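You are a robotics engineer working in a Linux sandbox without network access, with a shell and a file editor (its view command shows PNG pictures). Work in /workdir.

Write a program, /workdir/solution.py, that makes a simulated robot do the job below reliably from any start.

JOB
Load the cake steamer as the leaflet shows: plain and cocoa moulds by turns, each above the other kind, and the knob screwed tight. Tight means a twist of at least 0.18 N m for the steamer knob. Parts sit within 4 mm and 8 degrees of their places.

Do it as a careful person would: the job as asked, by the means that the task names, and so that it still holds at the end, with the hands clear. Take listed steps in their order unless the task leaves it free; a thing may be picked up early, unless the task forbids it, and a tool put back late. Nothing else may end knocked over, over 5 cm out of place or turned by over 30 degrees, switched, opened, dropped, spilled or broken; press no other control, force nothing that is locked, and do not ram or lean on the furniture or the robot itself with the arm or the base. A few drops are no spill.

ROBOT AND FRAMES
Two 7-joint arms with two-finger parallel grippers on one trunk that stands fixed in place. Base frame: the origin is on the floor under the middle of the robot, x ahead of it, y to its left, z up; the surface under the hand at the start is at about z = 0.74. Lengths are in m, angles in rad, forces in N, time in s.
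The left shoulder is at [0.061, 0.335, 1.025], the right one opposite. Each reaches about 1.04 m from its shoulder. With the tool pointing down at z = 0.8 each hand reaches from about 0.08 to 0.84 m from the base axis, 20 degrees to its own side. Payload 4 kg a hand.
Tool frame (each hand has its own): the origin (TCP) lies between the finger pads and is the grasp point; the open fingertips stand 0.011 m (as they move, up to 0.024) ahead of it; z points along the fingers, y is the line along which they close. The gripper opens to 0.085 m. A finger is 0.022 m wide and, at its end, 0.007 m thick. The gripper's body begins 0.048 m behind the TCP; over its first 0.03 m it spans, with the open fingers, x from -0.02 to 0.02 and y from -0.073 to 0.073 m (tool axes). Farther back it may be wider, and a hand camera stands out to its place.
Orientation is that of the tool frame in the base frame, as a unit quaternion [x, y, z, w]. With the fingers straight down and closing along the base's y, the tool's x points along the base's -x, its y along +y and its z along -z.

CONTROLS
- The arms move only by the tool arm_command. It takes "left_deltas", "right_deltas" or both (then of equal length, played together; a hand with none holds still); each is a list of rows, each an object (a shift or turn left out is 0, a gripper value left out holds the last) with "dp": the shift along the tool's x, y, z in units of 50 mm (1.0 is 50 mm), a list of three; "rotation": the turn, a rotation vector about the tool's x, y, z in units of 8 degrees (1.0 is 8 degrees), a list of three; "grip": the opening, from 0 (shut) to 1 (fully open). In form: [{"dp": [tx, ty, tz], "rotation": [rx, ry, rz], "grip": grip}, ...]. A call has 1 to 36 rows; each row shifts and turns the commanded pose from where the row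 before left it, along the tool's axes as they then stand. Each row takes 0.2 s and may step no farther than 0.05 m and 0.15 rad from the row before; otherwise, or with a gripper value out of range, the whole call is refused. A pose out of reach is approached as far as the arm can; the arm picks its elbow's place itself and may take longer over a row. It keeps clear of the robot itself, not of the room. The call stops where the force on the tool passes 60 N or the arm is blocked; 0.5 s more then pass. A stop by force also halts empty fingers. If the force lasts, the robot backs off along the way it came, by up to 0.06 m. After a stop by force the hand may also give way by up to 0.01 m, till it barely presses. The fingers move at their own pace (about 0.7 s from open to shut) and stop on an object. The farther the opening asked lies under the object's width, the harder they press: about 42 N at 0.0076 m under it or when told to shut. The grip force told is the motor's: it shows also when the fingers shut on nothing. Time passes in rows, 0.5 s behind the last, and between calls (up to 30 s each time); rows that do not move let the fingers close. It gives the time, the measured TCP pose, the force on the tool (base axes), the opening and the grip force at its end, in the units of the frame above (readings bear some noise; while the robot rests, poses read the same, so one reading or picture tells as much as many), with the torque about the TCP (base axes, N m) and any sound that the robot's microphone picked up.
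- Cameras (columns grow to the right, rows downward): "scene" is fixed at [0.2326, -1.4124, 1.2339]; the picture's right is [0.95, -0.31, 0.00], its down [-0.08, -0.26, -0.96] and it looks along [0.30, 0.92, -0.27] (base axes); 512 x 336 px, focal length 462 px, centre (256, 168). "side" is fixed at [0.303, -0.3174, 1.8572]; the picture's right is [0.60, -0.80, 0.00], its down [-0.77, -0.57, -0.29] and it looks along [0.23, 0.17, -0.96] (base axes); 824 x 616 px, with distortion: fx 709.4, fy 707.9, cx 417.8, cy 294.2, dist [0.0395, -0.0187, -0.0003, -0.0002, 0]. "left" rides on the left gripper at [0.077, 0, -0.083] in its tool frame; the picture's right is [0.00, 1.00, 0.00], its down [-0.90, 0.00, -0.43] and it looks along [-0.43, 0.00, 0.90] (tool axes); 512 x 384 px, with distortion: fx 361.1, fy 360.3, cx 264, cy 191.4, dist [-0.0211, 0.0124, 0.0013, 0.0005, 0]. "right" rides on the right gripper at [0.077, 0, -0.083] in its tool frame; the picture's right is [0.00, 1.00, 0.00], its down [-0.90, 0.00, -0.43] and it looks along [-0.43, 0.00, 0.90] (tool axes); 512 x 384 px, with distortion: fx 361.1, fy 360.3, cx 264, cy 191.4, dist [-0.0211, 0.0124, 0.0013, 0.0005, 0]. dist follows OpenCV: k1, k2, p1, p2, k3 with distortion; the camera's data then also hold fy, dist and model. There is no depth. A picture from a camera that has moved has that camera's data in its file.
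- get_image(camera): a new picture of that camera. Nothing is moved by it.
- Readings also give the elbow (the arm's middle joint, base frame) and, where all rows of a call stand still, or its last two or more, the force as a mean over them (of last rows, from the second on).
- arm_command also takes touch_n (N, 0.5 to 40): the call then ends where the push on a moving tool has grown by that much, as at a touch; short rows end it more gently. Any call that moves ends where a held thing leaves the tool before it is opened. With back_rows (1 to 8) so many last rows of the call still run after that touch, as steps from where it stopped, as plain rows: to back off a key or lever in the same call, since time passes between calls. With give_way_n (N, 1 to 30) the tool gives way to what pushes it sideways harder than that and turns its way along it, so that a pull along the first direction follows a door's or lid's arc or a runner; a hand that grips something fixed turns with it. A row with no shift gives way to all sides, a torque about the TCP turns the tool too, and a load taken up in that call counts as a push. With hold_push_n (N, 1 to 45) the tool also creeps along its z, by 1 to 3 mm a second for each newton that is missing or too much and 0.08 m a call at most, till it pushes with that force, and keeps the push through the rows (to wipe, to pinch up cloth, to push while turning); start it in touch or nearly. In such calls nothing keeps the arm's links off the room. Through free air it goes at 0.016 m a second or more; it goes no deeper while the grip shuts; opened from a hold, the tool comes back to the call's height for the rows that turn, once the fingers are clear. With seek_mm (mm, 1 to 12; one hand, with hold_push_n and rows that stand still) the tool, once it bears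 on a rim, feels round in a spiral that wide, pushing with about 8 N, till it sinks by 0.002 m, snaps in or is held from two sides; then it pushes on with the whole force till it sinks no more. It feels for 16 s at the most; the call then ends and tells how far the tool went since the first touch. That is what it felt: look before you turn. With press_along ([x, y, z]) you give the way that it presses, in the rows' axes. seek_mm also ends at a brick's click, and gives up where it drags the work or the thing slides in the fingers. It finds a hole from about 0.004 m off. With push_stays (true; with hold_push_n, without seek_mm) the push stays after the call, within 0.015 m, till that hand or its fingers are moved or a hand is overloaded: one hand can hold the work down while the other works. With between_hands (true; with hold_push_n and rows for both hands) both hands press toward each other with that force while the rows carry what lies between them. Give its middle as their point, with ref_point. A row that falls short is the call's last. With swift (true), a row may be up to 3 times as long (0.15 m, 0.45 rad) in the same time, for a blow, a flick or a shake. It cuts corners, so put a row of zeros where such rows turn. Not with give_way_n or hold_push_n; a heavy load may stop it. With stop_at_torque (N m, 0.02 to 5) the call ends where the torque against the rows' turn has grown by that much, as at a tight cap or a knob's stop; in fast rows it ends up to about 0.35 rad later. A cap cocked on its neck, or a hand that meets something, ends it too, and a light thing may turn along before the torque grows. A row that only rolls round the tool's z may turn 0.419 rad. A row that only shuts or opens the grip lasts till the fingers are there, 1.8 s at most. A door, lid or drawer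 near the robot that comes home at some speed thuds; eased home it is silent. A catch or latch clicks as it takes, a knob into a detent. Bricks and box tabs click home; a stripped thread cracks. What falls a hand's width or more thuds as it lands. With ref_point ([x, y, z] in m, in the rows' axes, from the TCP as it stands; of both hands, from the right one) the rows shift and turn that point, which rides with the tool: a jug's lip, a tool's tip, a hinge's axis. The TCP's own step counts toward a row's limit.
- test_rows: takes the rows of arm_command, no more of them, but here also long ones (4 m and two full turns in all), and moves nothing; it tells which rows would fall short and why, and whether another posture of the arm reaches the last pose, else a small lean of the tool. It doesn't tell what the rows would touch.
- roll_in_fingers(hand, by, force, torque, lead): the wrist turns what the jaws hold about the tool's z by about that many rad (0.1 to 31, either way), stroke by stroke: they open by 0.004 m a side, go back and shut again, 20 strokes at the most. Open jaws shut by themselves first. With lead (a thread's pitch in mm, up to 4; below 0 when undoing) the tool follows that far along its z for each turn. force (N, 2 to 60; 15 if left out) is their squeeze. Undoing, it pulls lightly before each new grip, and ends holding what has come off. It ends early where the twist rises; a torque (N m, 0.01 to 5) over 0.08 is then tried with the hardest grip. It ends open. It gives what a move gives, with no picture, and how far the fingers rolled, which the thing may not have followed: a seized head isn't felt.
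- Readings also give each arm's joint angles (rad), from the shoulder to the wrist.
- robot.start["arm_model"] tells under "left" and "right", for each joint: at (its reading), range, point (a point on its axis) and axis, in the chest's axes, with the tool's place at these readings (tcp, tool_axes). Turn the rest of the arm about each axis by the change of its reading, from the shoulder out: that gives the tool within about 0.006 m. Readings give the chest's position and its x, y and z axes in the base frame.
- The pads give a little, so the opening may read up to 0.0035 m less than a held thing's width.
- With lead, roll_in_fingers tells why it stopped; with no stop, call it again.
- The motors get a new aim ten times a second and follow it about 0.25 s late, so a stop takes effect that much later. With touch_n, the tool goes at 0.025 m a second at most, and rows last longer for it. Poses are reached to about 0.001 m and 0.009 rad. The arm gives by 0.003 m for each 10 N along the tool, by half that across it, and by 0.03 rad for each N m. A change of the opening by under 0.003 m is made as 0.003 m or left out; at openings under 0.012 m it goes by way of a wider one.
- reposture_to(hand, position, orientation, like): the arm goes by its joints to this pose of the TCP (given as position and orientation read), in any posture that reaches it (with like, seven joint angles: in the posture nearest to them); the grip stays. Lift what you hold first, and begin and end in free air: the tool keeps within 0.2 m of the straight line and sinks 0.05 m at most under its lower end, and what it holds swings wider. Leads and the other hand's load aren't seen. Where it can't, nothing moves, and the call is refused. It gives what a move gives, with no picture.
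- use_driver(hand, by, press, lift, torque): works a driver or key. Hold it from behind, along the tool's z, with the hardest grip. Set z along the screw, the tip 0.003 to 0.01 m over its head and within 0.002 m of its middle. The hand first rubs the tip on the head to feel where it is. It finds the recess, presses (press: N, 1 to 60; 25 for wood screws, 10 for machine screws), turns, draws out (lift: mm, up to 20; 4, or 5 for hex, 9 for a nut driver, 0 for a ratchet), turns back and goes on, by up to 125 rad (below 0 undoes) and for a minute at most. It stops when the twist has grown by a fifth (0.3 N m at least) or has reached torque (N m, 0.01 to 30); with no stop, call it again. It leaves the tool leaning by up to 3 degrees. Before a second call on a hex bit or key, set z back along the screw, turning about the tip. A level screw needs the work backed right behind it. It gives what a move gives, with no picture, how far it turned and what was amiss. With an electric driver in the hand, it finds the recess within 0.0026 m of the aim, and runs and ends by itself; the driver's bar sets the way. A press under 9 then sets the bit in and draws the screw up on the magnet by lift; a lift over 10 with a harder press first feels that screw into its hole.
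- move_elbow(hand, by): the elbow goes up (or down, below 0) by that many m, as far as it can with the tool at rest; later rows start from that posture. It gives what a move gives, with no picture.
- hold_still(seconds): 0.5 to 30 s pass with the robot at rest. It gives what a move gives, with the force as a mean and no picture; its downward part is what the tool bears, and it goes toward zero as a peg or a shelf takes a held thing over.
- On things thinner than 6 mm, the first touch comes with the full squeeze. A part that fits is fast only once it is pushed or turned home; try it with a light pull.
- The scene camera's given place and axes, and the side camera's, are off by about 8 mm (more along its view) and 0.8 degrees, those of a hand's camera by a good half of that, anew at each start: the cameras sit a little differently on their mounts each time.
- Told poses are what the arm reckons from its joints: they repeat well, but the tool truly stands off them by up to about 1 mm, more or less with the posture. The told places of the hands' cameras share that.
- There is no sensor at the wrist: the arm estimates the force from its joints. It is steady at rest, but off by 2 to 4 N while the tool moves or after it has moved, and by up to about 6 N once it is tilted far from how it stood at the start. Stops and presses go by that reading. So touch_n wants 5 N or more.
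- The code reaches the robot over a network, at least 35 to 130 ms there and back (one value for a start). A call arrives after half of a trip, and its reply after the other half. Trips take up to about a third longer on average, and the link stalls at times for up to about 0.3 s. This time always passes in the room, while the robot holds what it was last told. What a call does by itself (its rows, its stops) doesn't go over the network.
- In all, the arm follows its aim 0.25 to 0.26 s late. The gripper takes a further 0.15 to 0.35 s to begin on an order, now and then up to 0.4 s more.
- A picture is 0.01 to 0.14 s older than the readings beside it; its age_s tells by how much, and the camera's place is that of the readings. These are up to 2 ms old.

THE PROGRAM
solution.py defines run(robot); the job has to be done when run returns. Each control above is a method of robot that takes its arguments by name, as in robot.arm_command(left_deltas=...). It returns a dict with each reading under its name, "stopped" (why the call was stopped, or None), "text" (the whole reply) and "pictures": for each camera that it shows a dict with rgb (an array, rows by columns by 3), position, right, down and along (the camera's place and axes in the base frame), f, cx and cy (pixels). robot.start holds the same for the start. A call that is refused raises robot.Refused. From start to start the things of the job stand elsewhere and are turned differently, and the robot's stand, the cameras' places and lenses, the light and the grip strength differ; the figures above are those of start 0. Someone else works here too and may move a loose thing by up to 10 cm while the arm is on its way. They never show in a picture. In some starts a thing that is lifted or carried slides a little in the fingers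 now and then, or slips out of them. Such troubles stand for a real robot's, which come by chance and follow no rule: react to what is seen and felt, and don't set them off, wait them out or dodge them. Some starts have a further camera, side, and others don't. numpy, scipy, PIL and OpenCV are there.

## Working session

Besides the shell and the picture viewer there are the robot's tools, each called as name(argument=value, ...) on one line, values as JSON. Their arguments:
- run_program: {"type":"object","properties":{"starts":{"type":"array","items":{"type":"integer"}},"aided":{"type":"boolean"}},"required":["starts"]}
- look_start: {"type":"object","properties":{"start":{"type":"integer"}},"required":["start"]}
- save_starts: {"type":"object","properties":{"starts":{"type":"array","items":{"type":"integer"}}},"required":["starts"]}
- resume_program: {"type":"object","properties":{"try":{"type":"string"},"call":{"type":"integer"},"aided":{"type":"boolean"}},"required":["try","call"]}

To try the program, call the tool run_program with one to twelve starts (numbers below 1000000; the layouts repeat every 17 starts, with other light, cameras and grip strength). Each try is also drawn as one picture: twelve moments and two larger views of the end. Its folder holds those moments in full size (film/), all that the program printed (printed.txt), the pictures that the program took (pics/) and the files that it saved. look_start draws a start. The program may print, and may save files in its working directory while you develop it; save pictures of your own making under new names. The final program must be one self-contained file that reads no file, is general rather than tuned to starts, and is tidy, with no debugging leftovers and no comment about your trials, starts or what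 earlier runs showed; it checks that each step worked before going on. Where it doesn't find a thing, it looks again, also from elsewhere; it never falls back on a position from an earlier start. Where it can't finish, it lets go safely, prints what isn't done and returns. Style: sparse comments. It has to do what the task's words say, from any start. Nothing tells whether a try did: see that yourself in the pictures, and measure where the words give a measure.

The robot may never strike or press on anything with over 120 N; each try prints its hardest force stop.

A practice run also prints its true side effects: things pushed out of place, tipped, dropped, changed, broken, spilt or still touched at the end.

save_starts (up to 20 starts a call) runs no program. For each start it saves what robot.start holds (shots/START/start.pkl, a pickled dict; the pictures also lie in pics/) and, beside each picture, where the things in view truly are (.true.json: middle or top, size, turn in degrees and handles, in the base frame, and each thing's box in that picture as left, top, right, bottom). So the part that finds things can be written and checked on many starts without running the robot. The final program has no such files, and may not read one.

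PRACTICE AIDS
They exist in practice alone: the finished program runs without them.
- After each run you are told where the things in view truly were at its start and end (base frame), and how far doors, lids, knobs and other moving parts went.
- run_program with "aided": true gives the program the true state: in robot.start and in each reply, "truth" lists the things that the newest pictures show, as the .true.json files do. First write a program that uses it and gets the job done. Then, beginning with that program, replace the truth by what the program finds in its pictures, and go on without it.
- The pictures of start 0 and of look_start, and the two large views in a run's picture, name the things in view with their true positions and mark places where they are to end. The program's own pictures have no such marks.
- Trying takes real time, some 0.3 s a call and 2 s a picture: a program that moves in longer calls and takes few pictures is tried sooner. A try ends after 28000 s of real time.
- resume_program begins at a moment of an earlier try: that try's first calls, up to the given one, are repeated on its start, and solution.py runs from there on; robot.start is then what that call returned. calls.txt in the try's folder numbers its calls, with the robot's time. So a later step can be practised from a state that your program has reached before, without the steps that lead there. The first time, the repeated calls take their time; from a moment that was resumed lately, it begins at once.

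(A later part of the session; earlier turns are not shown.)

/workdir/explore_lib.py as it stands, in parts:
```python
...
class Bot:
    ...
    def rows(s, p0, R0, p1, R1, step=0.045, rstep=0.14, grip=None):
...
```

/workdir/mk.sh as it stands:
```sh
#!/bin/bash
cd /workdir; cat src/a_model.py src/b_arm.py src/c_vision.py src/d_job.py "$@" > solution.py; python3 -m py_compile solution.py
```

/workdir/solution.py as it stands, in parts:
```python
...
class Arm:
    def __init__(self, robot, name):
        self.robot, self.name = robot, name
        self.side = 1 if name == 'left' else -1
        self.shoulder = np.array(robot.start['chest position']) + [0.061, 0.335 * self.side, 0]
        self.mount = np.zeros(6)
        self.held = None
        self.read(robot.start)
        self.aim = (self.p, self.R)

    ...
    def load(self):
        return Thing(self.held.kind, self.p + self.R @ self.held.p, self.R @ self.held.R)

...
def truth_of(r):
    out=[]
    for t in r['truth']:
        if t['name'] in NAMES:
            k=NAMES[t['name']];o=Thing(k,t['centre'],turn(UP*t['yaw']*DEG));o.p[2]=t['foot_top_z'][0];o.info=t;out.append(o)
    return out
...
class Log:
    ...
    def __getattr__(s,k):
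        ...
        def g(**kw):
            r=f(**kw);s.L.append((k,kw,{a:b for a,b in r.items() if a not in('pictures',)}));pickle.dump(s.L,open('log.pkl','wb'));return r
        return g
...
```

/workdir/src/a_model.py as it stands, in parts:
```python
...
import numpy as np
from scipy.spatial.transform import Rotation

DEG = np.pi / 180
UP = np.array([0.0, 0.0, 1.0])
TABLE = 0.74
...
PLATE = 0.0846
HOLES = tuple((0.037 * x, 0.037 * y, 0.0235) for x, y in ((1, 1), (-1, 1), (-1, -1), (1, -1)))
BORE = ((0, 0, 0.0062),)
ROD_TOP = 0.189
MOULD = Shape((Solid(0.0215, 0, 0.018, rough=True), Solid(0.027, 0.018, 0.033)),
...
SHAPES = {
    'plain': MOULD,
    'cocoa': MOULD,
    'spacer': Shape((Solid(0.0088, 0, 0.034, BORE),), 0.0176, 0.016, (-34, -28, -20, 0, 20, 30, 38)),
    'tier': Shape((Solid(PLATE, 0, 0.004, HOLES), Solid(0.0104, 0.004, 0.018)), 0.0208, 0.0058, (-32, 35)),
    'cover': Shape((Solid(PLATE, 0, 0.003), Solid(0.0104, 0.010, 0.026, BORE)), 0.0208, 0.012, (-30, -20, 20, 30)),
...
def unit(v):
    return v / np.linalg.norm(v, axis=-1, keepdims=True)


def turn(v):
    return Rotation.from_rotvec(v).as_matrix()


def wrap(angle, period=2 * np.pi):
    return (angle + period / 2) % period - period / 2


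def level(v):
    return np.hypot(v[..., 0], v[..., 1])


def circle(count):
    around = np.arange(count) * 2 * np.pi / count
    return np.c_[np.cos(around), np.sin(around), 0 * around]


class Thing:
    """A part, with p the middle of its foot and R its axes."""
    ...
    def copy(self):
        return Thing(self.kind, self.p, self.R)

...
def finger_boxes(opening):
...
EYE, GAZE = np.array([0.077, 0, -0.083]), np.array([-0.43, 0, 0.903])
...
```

run_program(starts=[8])

```text
start 8: the program ran to its end; ended at 11 s after 2 calls; force stops 0; side effects: none; picture: runs/018_start8/film.png
truly, at the start (base frame, m): steamer stand middle [0.627, 0.032, 0.834], turned -73.0 degrees; steamer tier middle [0.767, 0.355, 0.753], turned -90.0 degrees; drip cover middle [0.767, -0.285, 0.757], turned -90.0 degrees; spacer tube middle [0.77, 0.215, 0.761], turned -90.0 degrees; spacer tube middle [0.781, -0.131, 0.761], turned -69.0 degrees; grip sleeve middle [0.842, 0.237, 0.754], turned -121.0 degrees; plain batter mould middle [0.593, 0.322, 0.76], turned 108.0 degrees; cocoa batter mould middle [0.615, 0.225, 0.76], turned -90.0 degrees; cocoa batter mould middle [0.7, 0.218, 0.76], turned -90.0 degrees; plain batter mould middle [0.615, 0.405, 0.76], turned -90.0 degrees; cocoa batter mould middle [0.716, -0.149, 0.76], turned 73.0 degrees; plain batter mould middle [0.593, -0.359, 0.76], turned 5.0 degrees; plain batter mould middle [0.615, -0.245, 0.76], turned -90.0 degrees; cocoa batter mould middle [0.499, -0.13, 0.756], turned 52.0 degrees; steamer knob middle [0.827, -0.145, 0.753], turned -90.0 degrees; brown baking tray middle [0.715, -0.24, 0.746], turned -90.0 degrees
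truly, at the end (base frame, m): steamer stand middle [0.627, 0.032, 0.834], turned -73.0 degrees; steamer tier middle [0.767, 0.355, 0.753], turned -90.0 degrees; drip cover middle [0.767, -0.285, 0.757], turned -90.0 degrees; spacer tube middle [0.77, 0.215, 0.761], turned -90.0 degrees; spacer tube middle [0.781, -0.131, 0.761], turned -69.0 degrees; grip sleeve middle [0.842, 0.237, 0.754], turned -121.0 degrees; plain batter mould middle [0.593, 0.322, 0.76], turned 108.0 degrees; cocoa batter mould middle [0.615, 0.225, 0.76], turned -90.0 degrees; cocoa batter mould middle [0.7, 0.218, 0.76], turned -90.0 degrees; plain batter mould middle [0.615, 0.405, 0.76], turned -90.0 degrees; cocoa batter mould middle [0.716, -0.149, 0.76], turned 73.0 degrees; plain batter mould middle [0.593, -0.359, 0.76], turned 5.0 degrees; plain batter mould middle [0.615, -0.245, 0.76], turned -90.0 degrees; cocoa batter mould middle [0.499, -0.13, 0.756], turned 52.0 degrees; steamer knob middle [0.827, -0.145, 0.753], turned -90.0 degrees; checked tea towel middle [0.707, 0.575, 0.762], its own corners [[0.624, 0.646, 0.745], [0.624, 0.514, 0.745], [0.779, 0.506, 0.78], [0.749, 0.646, 0.746]], 21% lying open
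ok 7.5 [0.3998 0.4402 1.0396] [-0.269, 0.136, 0.052, 1.733, -0.003, 1.276, 1.723] [0.114, 0.35, 1.4421] []
ok 10.6 [ 0.3989 -0.4403  1.0398] [-0.354, 0.133, -0.042, 1.738, 0.007, 1.267, 1.703] [0.1101, -0.3541, 1.442] []
```

```bash
cd /workdir
cat > src/c_vision.py <<'E'


def outline(thing, eye):
    """Points on the part's edges, the edges' directions, and the points moved just off the part."""
    eye = (eye - thing.p) @ thing.R
    step = max(np.linalg.norm(eye) / 90, 0.0012)
    across = unit(np.cross(eye, UP))
    found = []
    for solid in thing.shape.solids:
        if solid.rough:
            continue
        for x, y, radius in ((0, 0, -solid.radius),) + solid.holes:
            out = circle(int(2 * np.pi * abs(radius) / step) + 10)
            for z in (solid.bottom, solid.top):
                points = [x, y, z] + abs(radius) * out
                found.append((points, np.cross(UP, out), points + 0.0002 * (UP - np.sign(radius) * out)))
        if solid.top - solid.bottom > 0.01 and level(eye) > 0.4 * abs(eye[2]):
            for out in (across, -across):
                points = np.arange(solid.bottom + step, solid.top - step, step)[:, None] * UP + solid.radius * out
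                found.append((points, 0 * points + UP, points + 0.0005 * out))
    points, directions, loosened = (np.vstack(part) @ thing.R.T for part in zip(*found))
    return points + thing.p, directions, loosened + thing.p


def hidden(points, eye, things):
    blocked = np.zeros(len(points), bool)
    for thing in things:
        start = (points - thing.p) @ thing.R
        way = (eye - thing.p) @ thing.R - start
        nearest = -(start[:, :2] * way[:, :2]).sum(1) / (level(way) ** 2 + 1e-12)
        for solid in thing.shape.solids:
            span = np.sort(np.clip(([solid.bottom, solid.top] - start[:, 2:]) / way[:, 2:], 0, 1), 1)
            closest = start + np.clip(nearest, *span.T)[:, None] * way
            hit = (span[:, 1] > span[:, 0]) & (level(closest) < solid.radius)
            if hit.any():
                ends = start[:, None] + span[..., None] * way[:, None]
                for x, y, radius in solid.holes:
                    hit &= level(ends - [x, y, 0]).max(1) > radius
                blocked |= hit
    return blocked


Edges = namedtuple('Edges', 'points slope miss found')


class View:
    """A picture from a hand's camera, which stands at p with the axes R (right, down, along)."""

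    def __init__(self, picture, arm):
        self.image = cv2.GaussianBlur(picture['rgb'].astype(np.float32), (0, 0), 0.6)
        self.focal = np.array([picture['f'], picture.get('fy', picture['f'])])
        self.centre = np.array([picture['cx'], picture['cy']]) - 0.5
        self.dist = picture.get('dist', np.zeros(5))
        axes = Rotation.from_matrix(np.array([picture[k] for k in ('right', 'down', 'along')]).T).as_matrix()
        self.p, self.R = picture['position'] + axes @ arm.mount[:3], axes @ turn(arm.mount[3:])
        self.open = np.ones(self.image.shape[:2], np.uint8)
        for box in finger_boxes(arm.opening):
            corners = np.stack(np.meshgrid(box[:2], box[2:4], box[4:]), -1).reshape(-1, 3)
            pixels = np.round(self.project(arm.p + corners @ arm.R.T)).astype(np.int32)
            cv2.fillConvexPoly(self.open, cv2.convexHull(pixels), 0)
        self.open = cv2.erode(self.open, np.ones((7, 7), np.uint8), borderValue=0)

    def project(self, points):
        q = (points - self.p) @ self.R
        x, y = np.moveaxis(np.clip(q[..., :2] / np.maximum(q[..., 2:], 0.005), -1.5, 1.5), -1, 0)
        k1, k2, p1, p2, k3 = self.dist
        r2 = x * x + y * y
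        scale = 1 + r2 * (k1 + r2 * (k2 + r2 * k3))
        bent = [x * scale + 2 * p1 * x * y + p2 * (r2 + 2 * x * x), y * scale + p1 * (r2 + 2 * y * y) + 2 * p2 * x * y]
        return np.stack(bent, -1) * self.focal + self.centre

    def sample(self, pixels):
        return cv2.remap(self.image, pixels.astype(np.float32), None, cv2.INTER_CUBIC, borderMode=cv2.BORDER_REPLICATE)

    def shows(self, pixels):
        return cv2.remap(self.open, pixels.astype(np.float32), None, cv2.INTER_NEAREST) > 0

    def colours(self, points, scene):
        pixels = self.project(points)[None]
        return self.sample(pixels)[self.shows(pixels) & ~hidden(points, self.p, scene)]

    def edges(self, thing, scene, reach):
        """By how many pixels the picture's edges miss the part's, and how that changes as it moves."""
        points, directions, loosened = outline(thing, self.p)
        pixels = self.project(points)
        keep = self.shows(pixels[None])[0]
        if keep.any():
            keep[keep] = ~hidden(loosened[keep], self.p, scene)
        if not keep.any():
            return Edges(np.zeros((0, 3)), np.zeros((0, 3)), np.zeros(0), np.zeros(0, bool))
        points, pixels = points[keep], pixels[keep]
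        slopes = (self.project(points[:, None] + 1e-5 * np.eye(3)) - pixels[:, None]) / 1e-5
        along = unit(np.einsum('ni,nij->nj', directions[keep], slopes))
        normal = along[:, ::-1] * [1, -1]
        ticks = np.arange(-reach - 1, reach + 1.1, 0.5)
        probes = pixels[:, None] + ticks[:, None] * normal[:, None]
        lanes = [self.sample(probes + k * along[:, None]) for k in (-1.5, 0, 1.5)]
        profile = sum(lanes) / 3
        step = np.linalg.norm(profile[:, 2:] - profile[:, :-2], axis=2)
        skew = np.linalg.norm(lanes[2] - lanes[0], axis=2)[:, 2:-2] / 3
        before, at, after = step[:, :-2], step[:, 1:-1], step[:, 2:]
        peak = (at >= before) & (at > after) & (at > 5 + 1.5 * skew) & self.shows(probes[:, 2:-2])
        best = np.argmax(peak * np.sqrt(at) * np.exp(-0.7 * (ticks[2:-2] / reach) ** 2), 1)
        before, at, after, peak = (v[np.arange(len(best)), best] for v in (before, at, after, peak))
        miss = ticks[2:-2][best] + 0.25 * np.clip((before - after) / (before - 2 * at + after - 1e-6), -1, 1)
        return Edges(points, np.einsum('nij,nj->ni', slopes, normal), miss, peak)

    def rings(self, z, radii, floor):
        """Places at that height that look like the middle of such circles, as (score, point)."""
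        corners = [[u, v, 1] @ self.R.T for u in (-0.72, 0.72) for v in (-0.54, 0.54)]
        spots = np.array([self.p + d * (self.p[2] - z) / max(-d[2], 0.5) for d in corners])[:, :2]
        low, high = spots.min(0) - 0.5 * radii[0], spots.max(0) + 0.5 * radii[0]
        x, y = np.meshgrid(*(np.arange(a, b, 0.001) for a, b in zip(low, high)))
        grid = np.stack([x, y, 0 * x + z], -1)
        pixels = self.project(grid)
        flat, seen = self.sample(pixels), self.shows(pixels)
        gx, gy = (cv2.Sobel(flat, cv2.CV_32F, *d, scale=0.125) for d in ((1, 0), (0, 1)))
        field = ((gx + 1j * gy) ** 2).sum(2)
        field *= seen / (abs(field) + 16)
        ticks = np.arange(-int(1000 * radii[0]) - 3, int(1000 * radii[0]) + 4)
        offset = ticks[None] + 1j * ticks[:, None]
        band = sum(np.exp(-(abs(offset) - 1000 * r) ** 2) for r in radii)
        band /= band.sum()
        score = fftconvolve(field, band * np.exp(-2j * np.angle(offset)), 'same').real
        score = (score / np.maximum(fftconvolve(seen, band, 'same'), 0.6)).astype(np.float32)
        peaks = (score > floor) & (score == cv2.dilate(score, np.ones((13, 13), np.uint8)))
        return list(zip(score[peaks], grid[peaks]))


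class Freedom:
    """Lets some parts, or some cameras, move as one body by about these amounts (m and degrees)."""

    def __init__(self, movers, shift, swing=0, pivot=None, axes=np.eye(3)):
        self.movers, self.axes = movers, axes
        self.pivot = movers[0].p.copy() if pivot is None else pivot
        self.scale = np.r_[np.ones(3) * shift, np.ones(3) * swing * DEG]
        self.moved = np.zeros(6)

    def effect(self, view, thing, edges):
        if thing in self.movers:
            slope, pivot, axes = edges.slope, self.pivot, self.axes
        elif view in self.movers:
            slope, pivot, axes = -edges.slope, view.p, view.R
        else:
            return np.zeros((len(edges.points), 6))
        return np.c_[slope @ axes, np.cross(edges.points - pivot, slope) @ axes] * self.scale

    def apply(self, step):
        self.moved += step
        shift, swing = np.reshape(step * self.scale, (2, 3))
        for mover in self.movers:
            pivot, axes = (mover.p, mover.R) if isinstance(mover, View) else (self.pivot, self.axes)
            rotation = turn(axes @ swing)
            mover.p, mover.R = pivot + rotation @ (mover.p - pivot) + axes @ shift, rotation @ mover.R
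        self.pivot = self.pivot + self.axes @ shift


def adjust(views, things, freedoms, scene=(), reaches=(8, 5, 3, 2, 2)):
    """Moves parts and cameras within their freedoms until the edges agree."""
    scene = list(scene) + [t for t in things if t not in scene]
    for reach in reaches:
        effects, misses = [], []
        for view in views:
            for thing in things:
                edges = view.edges(thing, scene, reach)
                effects.append(np.hstack([f.effect(view, thing, edges) for f in freedoms])[edges.found])
                misses.append(edges.miss[edges.found])
        effect, miss = np.vstack(effects), np.concatenate(misses)
        moved = np.concatenate([f.moved for f in freedoms])
        step, spread = 0 * moved, 0.2 * reach
        for width in spread * np.array([8, 4, 2, 1.5, 1, 1, 1, 1]):
            weighted = effect.T / (1 + ((miss - effect @ step) / width) ** 2) / max(spread, 1)
            step = np.linalg.solve(weighted @ effect + np.eye(len(step)), weighted @ miss - moved)
        for freedom, part in zip(freedoms, step.reshape(-1, 6)):
            freedom.apply(part)


def support(views, thing, scene=()):
    """The share of the part's edges in sight that the pictures show, and how many points are in sight."""
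    scene = [thing] + [t for t in scene if t is not thing]
    edges = [view.edges(thing, scene, 1.5) for view in views]
    count = sum(len(e.found) for e in edges)
    return sum((e.found & (abs(e.miss) < 1.2)).sum() for e in edges) / max(count, 1), count
E
sed -i 's/^from scipy.spatial.transform import Rotation/from scipy.signal import fftconvolve\nfrom scipy.spatial.transform import Rotation/' src/a_model.py
cat > off.py <<'E'
import pickle,glob,time,sys,json
from solution import *
NAMES={'plain batter mould':'plain','cocoa batter mould':'cocoa','spacer tube':'spacer','steamer tier':'tier','drip cover':'cover','grip sleeve':'sleeve','steamer knob':'knob','steamer stand':'stand'}
class FakeArm:
    def __init__(s,name): s.name=name;s.mount=np.zeros(6);s.held=None
def truth_of(r):
    out=[]
    for t in r.get('truth',[]):
        if t['name'] in NAMES:
            k=NAMES[t['name']];o=Thing(k,t['centre'],turn(UP*t['yaw']*DEG));o.p[2]=t['foot_top_z'][0];o.info=t;out.append(o)
    return out
def view_of(r,arm):
    pic=r['pictures'][arm.name]
    C=Rotation.from_matrix(np.array([pic[k] for k in('right','down','along')]).T).as_matrix()
    arm.R=C@np.array([[0,1,0],[-.9026,0,-.4305],[-.4305,0,.9026]]);arm.p=pic['position']-arm.R@EYE;arm.opening=r['opening']
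    v=View(pic,arm);v.rec=r;v.rgb=pic['rgb'];return v
def records(run,pat='*'):
    return [dict(pickle.load(open(f,'rb')),file=f) for f in sorted(glob.glob(f'runs/{run}/x*{pat}*.pkl'))]
def all_truth(recs):
    seen={}
    for r in recs:
        for t in truth_of(r): seen[(t.kind,tuple(t.p))]=t
    return list(seen.values())
def draw(v,things,scene=None,sc=2,crop=None,label=''):
    im=cv2.resize(v.rgb[...,::-1],None,fx=sc,fy=sc,interpolation=cv2.INTER_CUBIC)
    cs,_=cv2.findContours(cv2.resize(v.open,None,fx=sc,fy=sc,interpolation=0),cv2.RETR_LIST,cv2.CHAIN_APPROX_SIMPLE);cv2.drawContours(im,cs,-1,(255,128,0),1)
    for t in things:
        e=v.edges(t,scene or things,1.5)
        for u,ok in zip(v.project(e.points),e.found&(abs(e.miss)<1.2)):
            cv2.circle(im,(int(round((u[0]+.5)*sc-.5)),int(round((u[1]+.5)*sc-.5))),1,(0,255,0) if ok else (0,0,255),-1)
    cv2.putText(im,label,(5,22),0,.7,(0,255,255),2)
    return im
def sheet(ims,out,cols,sc=1):
    ims=[cv2.resize(i,None,fx=sc,fy=sc,interpolation=cv2.INTER_AREA) for i in ims]
    while len(ims)%cols: ims.append(ims[0]*0)
    cv2.imwrite(out,np.vstack([np.hstack(ims[i:i+cols]) for i in range(0,len(ims),cols)]))
RUNS=[f'016_start{s}' for s in(1,2,3,5,8,10,12,14)]
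E
./mk.sh; cat > t1.py <<'E'
from off import *
ims=[]
for run in RUNS:
    recs=records(run);st=[t for t in all_truth(recs) if t.kind=='stand'][0]
    for h in('left','right'):
        arm=FakeArm(h);r=[r for r in recs if h in r['pictures'] and r['tag']=='find'][0];v=view_of(r,arm);t0=time.time()
        C=[c for dz in np.arange(-.012,.013,.004) for c in v.rings(.772+dz,[PLATE],.15)]
        C.sort(key=lambda c:-c[0]);far=[c for c in C if level(c[1]-st.p)>.02]
        print(run,h,'%.2f'%C[0][0],np.round((C[0][1]-st.p-.032*UP)*1e3),[('%.2f'%c[0],np.round(c[1],3)) for c in far[:1]],'%.1f'%(time.time()-t0))
        if h=='right': ims.append(draw(v,[],sc=1,label=run))
sheet(ims,'v/a.jpg',4,.7)
E
python3 t1.py
```

```text
016_start1 left 0.91 [-0. -1.  4.] [('0.55', array([ 0.649, -0.227,  0.768]))] 0.9
016_start1 right 0.93 [ 6.  5. -8.] [('0.41', array([0.762, 0.025, 0.784]))] 1.1
016_start2 left 0.87 [-1. -1. -4.] [('0.40', array([0.656, 0.258, 0.76 ]))] 0.8
016_start2 right 0.91 [-2. -8.  8.] [('0.43', array([ 0.623, -0.082,  0.76 ]))] 1.1
016_start3 left 0.90 [-1.  1. -4.] [('0.49', array([0.662, 0.244, 0.76 ]))] 0.8
016_start3 right 0.89 [-6. -2.  8.] [('0.47', array([0.659, 0.252, 0.76 ]))] 1.2
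016_start5 left 0.82 [ -2.   3. -12.] [('0.56', array([ 0.601, -0.227,  0.76 ]))] 0.9
016_start5 right 0.93 [-2.  1. -4.] [('0.50', array([ 0.712, -0.326,  0.76 ]))] 1.2
016_start8 left 0.90 [-3.  2.  0.] [('0.49', array([0.757, 0.351, 0.76 ]))] 1.3
016_start8 right 0.91 [1. 2. 4.] [('0.59', array([ 0.762, -0.279,  0.76 ]))] 1.1
016_start10 left 0.82 [  3.  -3. -12.] [('0.63', array([0.672, 0.187, 0.764]))] 0.8
016_start10 right 0.87 [-4.  2. -4.] [('0.74', array([0.658, 0.206, 0.76 ]))] 1.2
016_start12 left 0.87 [-4. -9. -4.] [('0.56', array([ 0.549, -0.234,  0.76 ]))] 0.9
016_start12 right 0.75 [2. 2. 4.] [('0.56', array([ 0.666, -0.325,  0.76 ]))] 1.2
016_start14 left 0.88 [ -3.  -2. -12.] [('0.47', array([ 0.595, -0.274,  0.76 ]))] 0.8
016_start14 right 0.95 [-5.  5.  8.] [('0.52', array([ 0.594, -0.262,  0.768]))] 1.2
```

View /workdir/v/a.jpg

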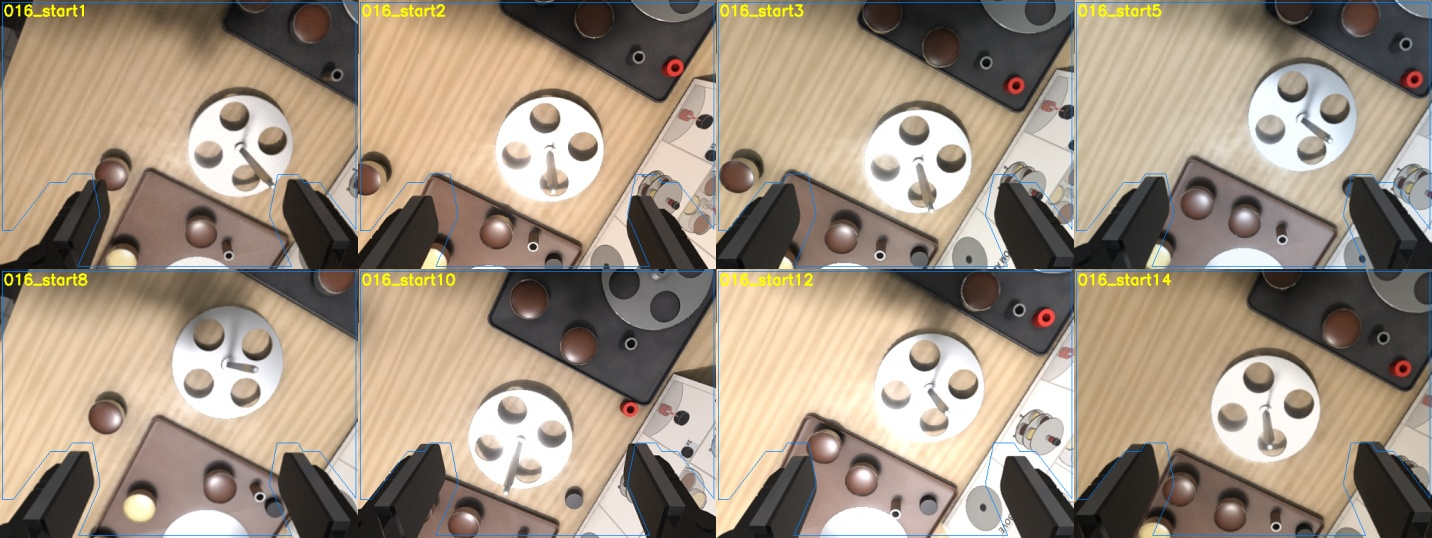

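```bash
cd /workdir && cat >> src/c_vision.py <<'E'


def spot(view, kind, heights, floor=0.3):
    """Upright parts of that kind that the view suggests, with their foot at one of the heights; best first."""
    solid = SHAPES[kind].solids[0 if kind in PLATES else -1]
    radii = [solid.radius] + [r for x, y, r in solid.holes if x == 0]
    rings = sorted((ring for z in heights for ring in view.rings(z + solid.top, radii, floor)), key=lambda r: -r[0])
    found = []
    for _, point in rings:
        if all(level(point - t.p) > 0.6 * t.radius for t in found):
            found.append(Thing(kind, point - solid.top * UP))
    if solid.holes is HOLES:
        for thing in found[:3]:
            holes = [(score, complex(*(point - thing.p)[:2]))
                     for score, point in view.rings(thing.p[2] + solid.top, [HOLES[0][2]], 0.2)]
            votes = sum(-score * (d / abs(d)) ** 4 for score, d in holes if abs(abs(d) - 0.0523) < 0.005)
            thing.R = turn(UP * np.angle(votes) / 4)
    return found[:3] if kind in PLATES else found


def slacks(views):
    return [Freedom([view], 0.0003, 0.04) for view in views]


def find_stand(view):
    """The empty stand, seen by a camera whose true place is not known yet."""
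    found = spot(view, 'stand', TABLE + np.arange(-0.016, 0.017, 0.004), 0.45)
    for stand in found:
        adjust([view], [stand], [Freedom([stand], 0.004, (0.5, 0.5, 3))], reaches=(4, 3, 2))
    # The tier looks much the same but lies lower.
    found = [t for t in found if support([view], t)[0] > 0.5 and t.p[2] > TABLE - 0.018]
    return max(found, key=lambda t: t.p[2], default=None)


def calibrate(views, sightings):
    """Returns the stand and the camera's true place on its mount, from sightings of the one by the other."""
    stand = Thing('stand', np.r_[np.median([t.p[:2] for t in sightings], 0), TABLE],
                  turn(UP * np.angle(sum(np.exp(4j * t.yaw) for t in sightings)) / 4))
    mount, errors = Freedom(views, 0.005, 0.5), slacks(views)
    for view, seen, error in zip(views, sightings, errors):
        error.apply(np.r_[(stand.p - seen.p) @ view.R, 0, 0, 0] / error.scale)
    placing = Freedom([stand], (0.02, 0.02, 0.0007), (0.03, 0.03, 3))
    adjust(views, [stand], [mount, placing] + errors, reaches=(5, 5, 4, 3, 2, 2))
    return stand, mount.moved * mount.scale, max(abs(error.moved).max() for error in errors)
E
sed -i "s/^ROD_TOP = 0.189/ROD_TOP = 0.189\nPLATES, MOULDS = ('stand', 'tier', 'cover'), ('plain', 'cocoa')/" src/a_model.py; ./mk.sh
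cat > t2.py <<'E'
from off import *
ims=[];M={}
for run in RUNS:
    recs=records(run);st=[t for t in all_truth(recs) if t.kind=='stand'][0]
    for h in('left','right'):
        arm=FakeArm(h);t0=time.time();V=[view_of(r,arm) for r in recs if h in r['pictures'] and r['tag'] in('find','cal')]
        S=[find_stand(v) for v in V];V=[v for v,s in zip(V,S) if s];S=[s for s in S if s]
        s,m,e=calibrate(V,S);M[run,h]=m
        print(run[4:],h,len(V),np.round((s.p-st.p)*1e3,1),'yaw %.1f'%(wrap(s.yaw-st.yaw,np.pi/2)/DEG),np.round(m*1e3,1),'slack %.1f'%e,'sup',np.round([support([v],s)[0] for v in V],2),'%.1fs'%(time.time()-t0))
        if run==RUNS[4] and h=='right' or run==RUNS[0] and h=='left':
            arm.mount=m;ims+=[draw(view_of(v.rec,arm),[s],label=run) for v in V[1:4:2]]
sheet(ims,'v/a.jpg',2,.7);pickle.dump(M,open('mounts.pkl','wb'))
E
python3 t2.py
```

```text
start1 left 6 [-0.4 -0.1  0.1] yaw 0.2 [-2.5  0.5  5.9 -1.8  5.3 -0.1] slack 1.2 sup [0.91 0.92 0.9  0.92 0.92 0.91] 7.7s
start1 right 6 [-0.6  0.2 -0.2] yaw 0.1 [-4.3 -0.5 -5.  -5.4 -5.2  8. ] slack 1.1 sup [0.92 0.9  0.87 0.94 0.91 0.93] 8.0s
start2 left 6 [-0.7 -0.5 -0.8] yaw -0.4 [ 0.6 -2.2 -5.7 -8.5 -1.7 -5.9] slack 1.2 sup [0.95 0.93 0.9  0.92 0.93 0.92] 7.7s
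start2 right 6 [ 0.1  0.1 -0.2] yaw -0.4 [ 7.3 -4.5  5.9  8.2 -5.9  1.8] slack 0.7 sup [0.94 0.89 0.86 0.94 0.89 0.89] 7.5s
start3 left 6 [-0.4  0.5 -0.5] yaw -0.4 [ 0.3 -0.4 -2.2 -0.5 -2.9 -0.5] slack 1.1 sup [0.94 0.92 0.88 0.93 0.94 0.92] 7.3s
start3 right 6 [ 0.   0.5 -0.5] yaw -0.3 [1.9 0.7 9.5 2.4 8.6 0.8] slack 1.0 sup [0.92 0.88 0.86 0.9  0.9  0.92] 8.5s
start5 left 6 [ 0.  -0.2 -0.7] yaw -0.2 [ 0.8 -3.  -9.1 -4.5 -7.5  0.1] slack 1.3 sup [0.88 0.9  0.85 0.91 0.93 0.93] 7.3s
start5 right 6 [-0.7  0.  -0.1] yaw -0.1 [ 0.5  1.6  0.1 -0.1  0.9  0.9] slack 0.6 sup [0.95 0.89 0.86 0.93 0.9  0.89] 7.6s
start8 left 6 [0.3 0.1 0.2] yaw -0.0 [-1.  -2.7  1.8 -4.7 -7.2  1. ] slack 0.5 sup [0.95 0.94 0.95 0.93 0.92 0.9 ] 8.1s
start8 right 6 [-0.1  1.6  0.4] yaw 0.1 [ 0.8 -0.5  3.6 -0.4 -2.2 -6.7] slack 0.9 sup [0.92 0.89 0.85 0.94 0.9  0.9 ] 8.2s
start10 left 6 [0.2 0.1 0.4] yaw -0.2 [ 1.4  6.9 -8.1  5.9  4.2 -5.1] slack 1.1 sup [0.93 0.91 0.9  0.92 0.91 0.92] 7.4s
start10 right 6 [ 0.1 -0.   0.1] yaw -0.1 [  6.8   2.6  -0.5  -4.9 -10.4   1. ] slack 0.6 sup [0.9  0.89 0.87 0.92 0.9  0.92] 7.8s
start12 left 6 [-0.5 -0.2  0.2] yaw 0.2 [-1.7  6.6 -1.3 -3.1 -0.7  6.5] slack 2.5 sup [0.9  0.88 0.87 0.92 0.92 0.91] 7.4s
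start12 right 6 [-0.8 -0.5  0. ] yaw -0.1 [-1.5 -2.4  2.7 -3.1 -6.8  6.3] slack 2.2 sup [0.86 0.91 0.87 0.91 0.88 0.91] 7.5s
start14 left 6 [-0.4  0.2 -0.4] yaw 0.1 [ -3.7  -2.7  -8.4 -16.9   1.8  -4.3] slack 0.8 sup [0.92 0.89 0.86 0.92 0.93 0.9 ] 8.5s
start14 right 6 [-0.9  0.1  0.4] yaw 0.1 [ 3.6  5.7  8.7  3.3 -5.8 10.2] slack 0.6 sup [0.93 0.88 0.85 0.91 0.92 0.91] 8.0s
```

View /workdir/v/a.jpg

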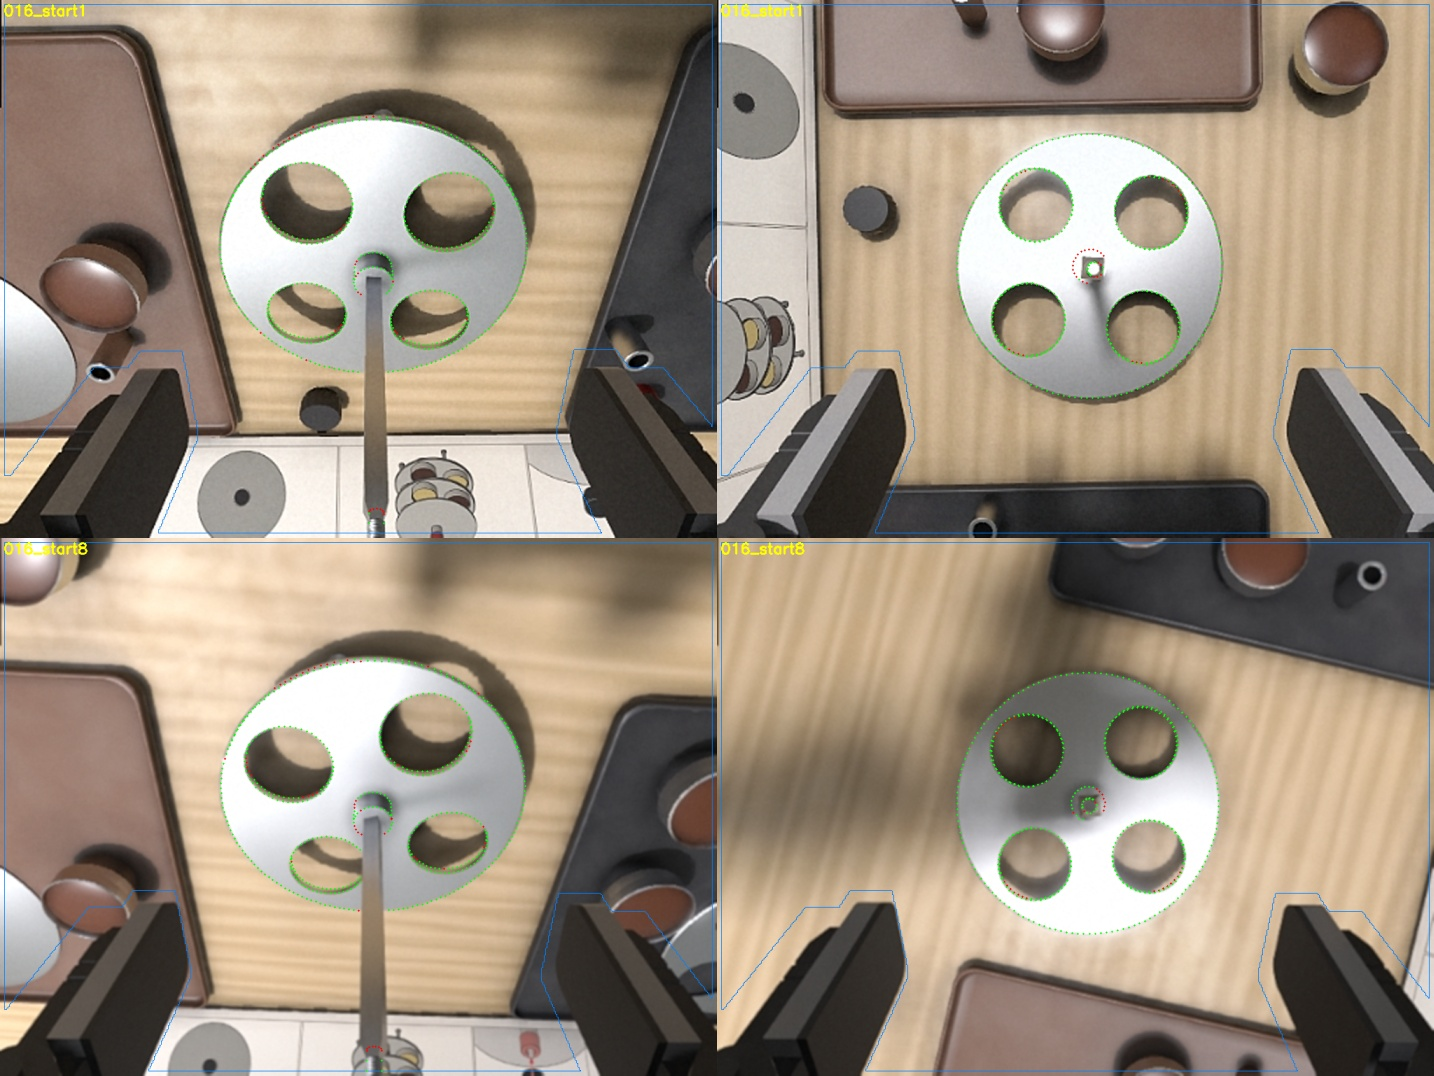

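```bash
cd /workdir && cat > t3.py <<'E'
from off import *
M=pickle.load(open('mounts.pkl','rb'));rows=[]
for run in RUNS:
    recs=records(run);T=all_truth(recs);st=[t for t in T if t.kind=='stand'][0];V=[];t0=time.time()
    for h in('left','right'):
        arm=FakeArm(h);arm.mount=M[run,h];V+=[view_of(r,arm) for r in recs if h in r['pictures'] and r['tag']=='survey']
    for kind in('tier','cover','plain','spacer','sleeve','knob'):
        C=[]
        for v in V:
            for t in spot(v,kind,[.742],.33):
                if all(level(t.p-c.p)>.004 for c in C): C.append(t)
        for t in C:
            W=[v for v in V if level(v.p-t.p)<.3]
            adjust(W,[t],[Freedom([t],(.003,.003,.002),(0,0,3))],[st],reaches=(3,2,2))
            s,n=support(W,t,[st]);each=[support([v],t,[st]) for v in W];each=[round(a,2) for a,b in each if b>15]
            top=t.shape.solids[0 if kind in PLATES else -1];lo=max([h[2] for h in top.holes if h[0]==0]+[0])
            pts=t.p+np.vstack([circle(16)*(lo+(top.radius-lo)*k) for k in(.3,.5,.7)])+UP*(top.top+.0005+(.01 if kind=='cover' else 0))
            col=np.vstack([v.colours(pts,[st]) for v in W]+[np.zeros((1,3))]);col=np.median(col,0)
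            near=min(T,key=lambda q:level(q.p-t.p));true=level(near.p-t.p)<.004 and near.shape is t.shape
            inside=any(q.kind in PLATES and q.kind!=kind and level(q.p-t.p)<PLATE for q in T)
            rows.append(dict(run=run,kind=near.kind if true else kind,true=true,s=s,n=n,each=each,col=col,err=(t.p-near.p)*1e3,near=near.kind,p=t.p,inside=inside,yaw=wrap(t.yaw-near.yaw,np.pi/2)/DEG))
    print(run,len(rows),time.time()-t0,'missing',[q.kind for q in T if q.kind!='stand' and not any(r['true'] and r['run']==run and level(r['p']-q.p)<.004 for r in rows)])
pickle.dump(rows,open('rows.pkl','wb'))
E
python3 t3.py; cat > t3b.py <<'E'
import pickle,numpy as np
np.set_printoptions(precision=2,suppress=True,linewidth=200)
R=pickle.load(open('rows.pkl','rb'))
for k in('tier','cover','plain','cocoa','spacer','sleeve','knob'):
    T=[r for r in R if r['kind']==k and r['true']];F=[r for r in R if r['kind']==k and not r['true'] and not r['inside']]
    c=np.array([r['col'] for r in T]);e=np.array([r['err'] for r in T])
    print('==',k,len(T),'sup',np.percentile([r['s'] for r in T],[0,10,50]),'n',min(r['n'] for r in T),'err mean',e.mean(0),'max',abs(e).max(0),'yaw',max(abs(r['yaw']) for r in T) if k=='tier' else '')
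    print('   R',np.percentile(c[:,0],[0,50,100]),'G/R',np.percentile(c[:,1]/c[:,0],[0,50,100]),'B/R',np.percentile(c[:,2]/c[:,0],[0,50,100]))
    print('   false',len(F))
    for r in sorted(F,key=lambda r:-r['s']*min(1,r['n']/60))[:5]: print('     ',r['run'][4:],'%.2f'%r['s'],r['n'],np.array(r['each']),r['col'].astype(int),r['p'],r['near'],r['err'].astype(int))
E
python3 t3b.py
```

```text
016_start1 746 25.363863706588745 missing []
016_start2 1653 28.405059099197388 missing []
016_start3 2508 27.919289350509644 missing []
016_start5 3327 26.88650608062744 missing []
016_start8 4104 24.321075439453125 missing []
016_start10 5050 28.974854469299316 missing []
016_start12 5980 29.0358669757843 missing []
016_start14 6777 25.634012460708618 missing []
== tier 8 sup [0.86 0.89 0.92] n 1549 err mean [-0.01 -0.02  1.03] max [0.46 0.43 1.8 ] yaw 0.4440459397312791
   R [101.35 108.48 129.86] G/R [0.83 0.99 1.04] B/R [0.75 0.99 1.08]
   false 131
      start10 0.34 700 [0.42 0.38 0.3  0.33] [161 139 134] [0.61 0.44 0.74] plain [ 80 198   0]
      start2 0.34 1047 [0.34 0.39 0.28 0.4 ] [138 111 101] [0.6  0.46 0.74] plain [104 142  -1]
      start1 0.29 572 [0.37 0.29 0.24] [136 106  99] [0.75 0.54 0.74] plain [132 180  -1]
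      start3 0.28 739 [0.24 0.32 0.27] [174 125 104] [0.62 0.49 0.74] plain [100 183   0]
      start1 0.27 707 [0.38 0.28 0.24] [149 126 119] [0.7  0.54 0.74] plain [ 83 180  -1]
== cover 8 sup [0.73 0.83 0.9 ] n 781 err mean [-0.14  0.16  1.31] max [1.04 0.88 2.79] yaw 
   R [161.13 196.73 246.01] G/R [0.95 1.   1.06] B/R [0.92 1.01 1.13]
   false 132
      start2 0.41 575 [0.53 0.46 0.33 0.42] [147 112 118] [0.6  0.46 0.74] plain [104 142   0]
      start10 0.38 406 [0.48 0.33 0.4  0.37] [168 139 134] [0.61 0.44 0.74] plain [ 81 198   0]
      start8 0.35 411 [0.26 0.33 0.44] [142 114 107] [0.72 0.58 0.74] plain [102 179   0]
      start1 0.35 240 [0.02 0.46 0.33] [187 182 177] [0.95 0.15 0.74] sleeve [123 -12  -3]
      start2 0.34 486 [0.4  0.36 0.34 0.2 ] [164 130 119] [0.6  0.49 0.74] plain [109 178  -2]
== plain 41 sup [0.48 0.53 0.83] n 195 err mean [-0.31  0.39  0.36] max [2.81 2.77 4.09] yaw 
   R [202.51 235.82 254.83] G/R [0.84 0.94 1.02] B/R [0.56 0.73 0.92]
   false 900
      start10 0.47 328 [0.39 0.51 0.28 0.38 0.59 0.6 ] [131  84  73] [ 0.59 -0.3   0.74] cocoa [ 4  2 -2]
      start5 0.46 337 [0.5  0.53 0.39 0.64 0.32] [225 230 209] [ 0.55 -0.33  0.74] plain [ 4  0 -2]
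      start3 0.45 85 [0.33 0.48] [186 139 117] [0.55 0.47 0.74] plain [ 34 162   0]
      start1 0.44 70 [0.44] [155 129 122] [0.75 0.53 0.74] plain [136 173  -2]
      start5 0.44 234 [0.17 0.75 0.38 0.41] [245 244 207] [ 0.56 -0.41  0.74] plain [ 3 -1 -2]
== cocoa 38 sup [0.56 0.77 0.87] n 194 err mean [-0.15 -0.01  0.4 ] max [1.84 3.46 4.  ] yaw 
   R [ 79.58 105.74 159.32] G/R [0.58 0.68 0.76] B/R [0.44 0.57 0.71]
   false 0
== spacer 17 sup [0.51 0.65 0.86] n 122 err mean [-0.13  0.19  0.26] max [1.52 1.64 1.78] yaw 
   R [110.17 174.52 230.62] G/R [0.88 0.98 1.02] B/R [0.81 0.97 1.07]
   false 1383
      start1 0.51 72 [0.51] [125 113 108] [0.7  0.56 0.74] plain [ 88 205  -1]
      start3 0.51 100 [0.49 0.54] [122  74  61] [0.6  0.48 0.74] plain [ 89 176  -5]
      start10 0.51 81 [0.49] [166 155 151] [0.58 0.43 0.74] plain [ 55 184  -1]
      start1 0.45 64 [0.45] [173 160 151] [0.74 0.49 0.74] plain [122 136  -2]
      start8 0.44 72 [0.44] [163 108 101] [0.88 0.19 0.74] sleeve [ 39 -49  -2]
== sleeve 9 sup [0.71 0.72 0.86] n 115 err mean [ 0.01 -0.1   0.72] max [0.53 1.05 1.78] yaw 
   R [189.46 209.52 253.57] G/R [0.32 0.33 0.37] B/R [0.28 0.32 0.36]
   false 802
      start2 0.51 59 [0.51] [58 77 97] [0.54 0.55 0.74] plain [ 42 232  -2]
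      start1 0.46 72 [0.46] [149 134 127] [0.76 0.52 0.74] tier [-10 214  -1]
      start1 0.44 75 [0.44] [147  99  94] [0.77 0.5  0.74] tier [  1 196  -2]
      start3 0.44 101 [0.   0.65] [153 127 109] [0.92 0.11 0.74] sleeve [189   9  -2]
      start1 0.40 92 [0.33 0.42] [161 151 148] [0.89 0.14 0.74] sleeve [ 63 -26  -2]
== knob 8 sup [0.61 0.63 0.78] n 70 err mean [ 0.38  0.01 -0.45] max [1.96 1.26 3.37] yaw 
   R [50.38 81.71 91.78] G/R [0.92 0.98 1.06] B/R [0.91 1.   1.14]
   false 1786
      start10 0.51 75 [0.55 0.41] [183 118 115] [0.54 0.39 0.74] plain [ 11 145  -2]
      start3 0.48 67 [0.45] [170 103  87] [0.54 0.44 0.74] plain [ 22 131  -1]
      start1 0.47 89 [0.56 0.42] [60 52 65] [0.78 0.48 0.74] tier [ 11 172  -1]
      start8 0.46 191 [0.33 0.37 0.46 0.71] [147 118 113] [ 0.5  -0.13  0.74] cocoa [ 1 -3  3]
      start1 0.50 54 [0.5] [172 164 156] [0.75 0.52 0.74] tier [-12 213  -1]
```

```bash
cd /workdir && cat > t4.py <<'E'
from off import *
M=pickle.load(open('mounts.pkl','rb'));ims=[];SC={}
for run in RUNS:
    recs=records(run);T=all_truth(recs);st=[t for t in T if t.kind=='stand'][0];V=[]
    for h in('left','right'):
        arm=FakeArm(h);arm.mount=M[run,h];V+=[view_of(r,arm) for r in recs if h in r['pictures'] and r['tag']=='survey']
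    S={k:[(s,p) for v in V for s,p in v.rings(.742+sol.top,[sol.radius]+[r for x,y,r in sol.holes if x==0],.3)] for k in('tier','cover','plain','spacer','sleeve','knob') for sol in[SHAPES[k].solids[0 if k in PLATES else -1]]}
    for t in T:
        if t.kind=='stand': continue
        s=sorted([s for s,p in S['plain' if t.kind=='cocoa' else t.kind] if level(p-t.p)<.004])[::-1];SC.setdefault(t.kind,[]).append((s+[0,0])[:2])
    if run in(RUNS[3],RUNS[0],RUNS[5]):
      for t in [t for t in T if t.kind=='plain'][-2:]+[t for t in T if t.kind=='cocoa'][-1:]:
        for v in sorted(V,key=lambda v:level(v.p-t.p))[:3:2]:
            u=v.project(t.p+UP*.025).astype(int);a=np.clip(u-50,0,[412,284])
            im=draw(v,[t],sc=3);ims.append(im[a[1]*3:a[1]*3+300,a[0]*3:a[0]*3+300])
for k,s in SC.items(): print(k,np.round(np.percentile(s,[0,10,50],axis=0).T,2).tolist())
sheet(ims,'v/a.jpg',6,.85)
E
python3 t4.py
```

```text
tier [[0.95, 0.95, 0.96], [0.92, 0.92, 0.95]]
cover [[0.83, 0.84, 0.88], [0.74, 0.79, 0.84]]
spacer [[0.95, 0.95, 0.96], [0.88, 0.91, 0.93]]
sleeve [[0.97, 0.97, 0.98], [0.0, 0.54, 0.97]]
plain [[0.91, 0.92, 0.95], [0.77, 0.86, 0.91]]
cocoa [[0.8, 0.84, 0.88], [0.73, 0.79, 0.84]]
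knob [[0.73, 0.75, 0.84], [0.0, 0.4, 0.8]]
```

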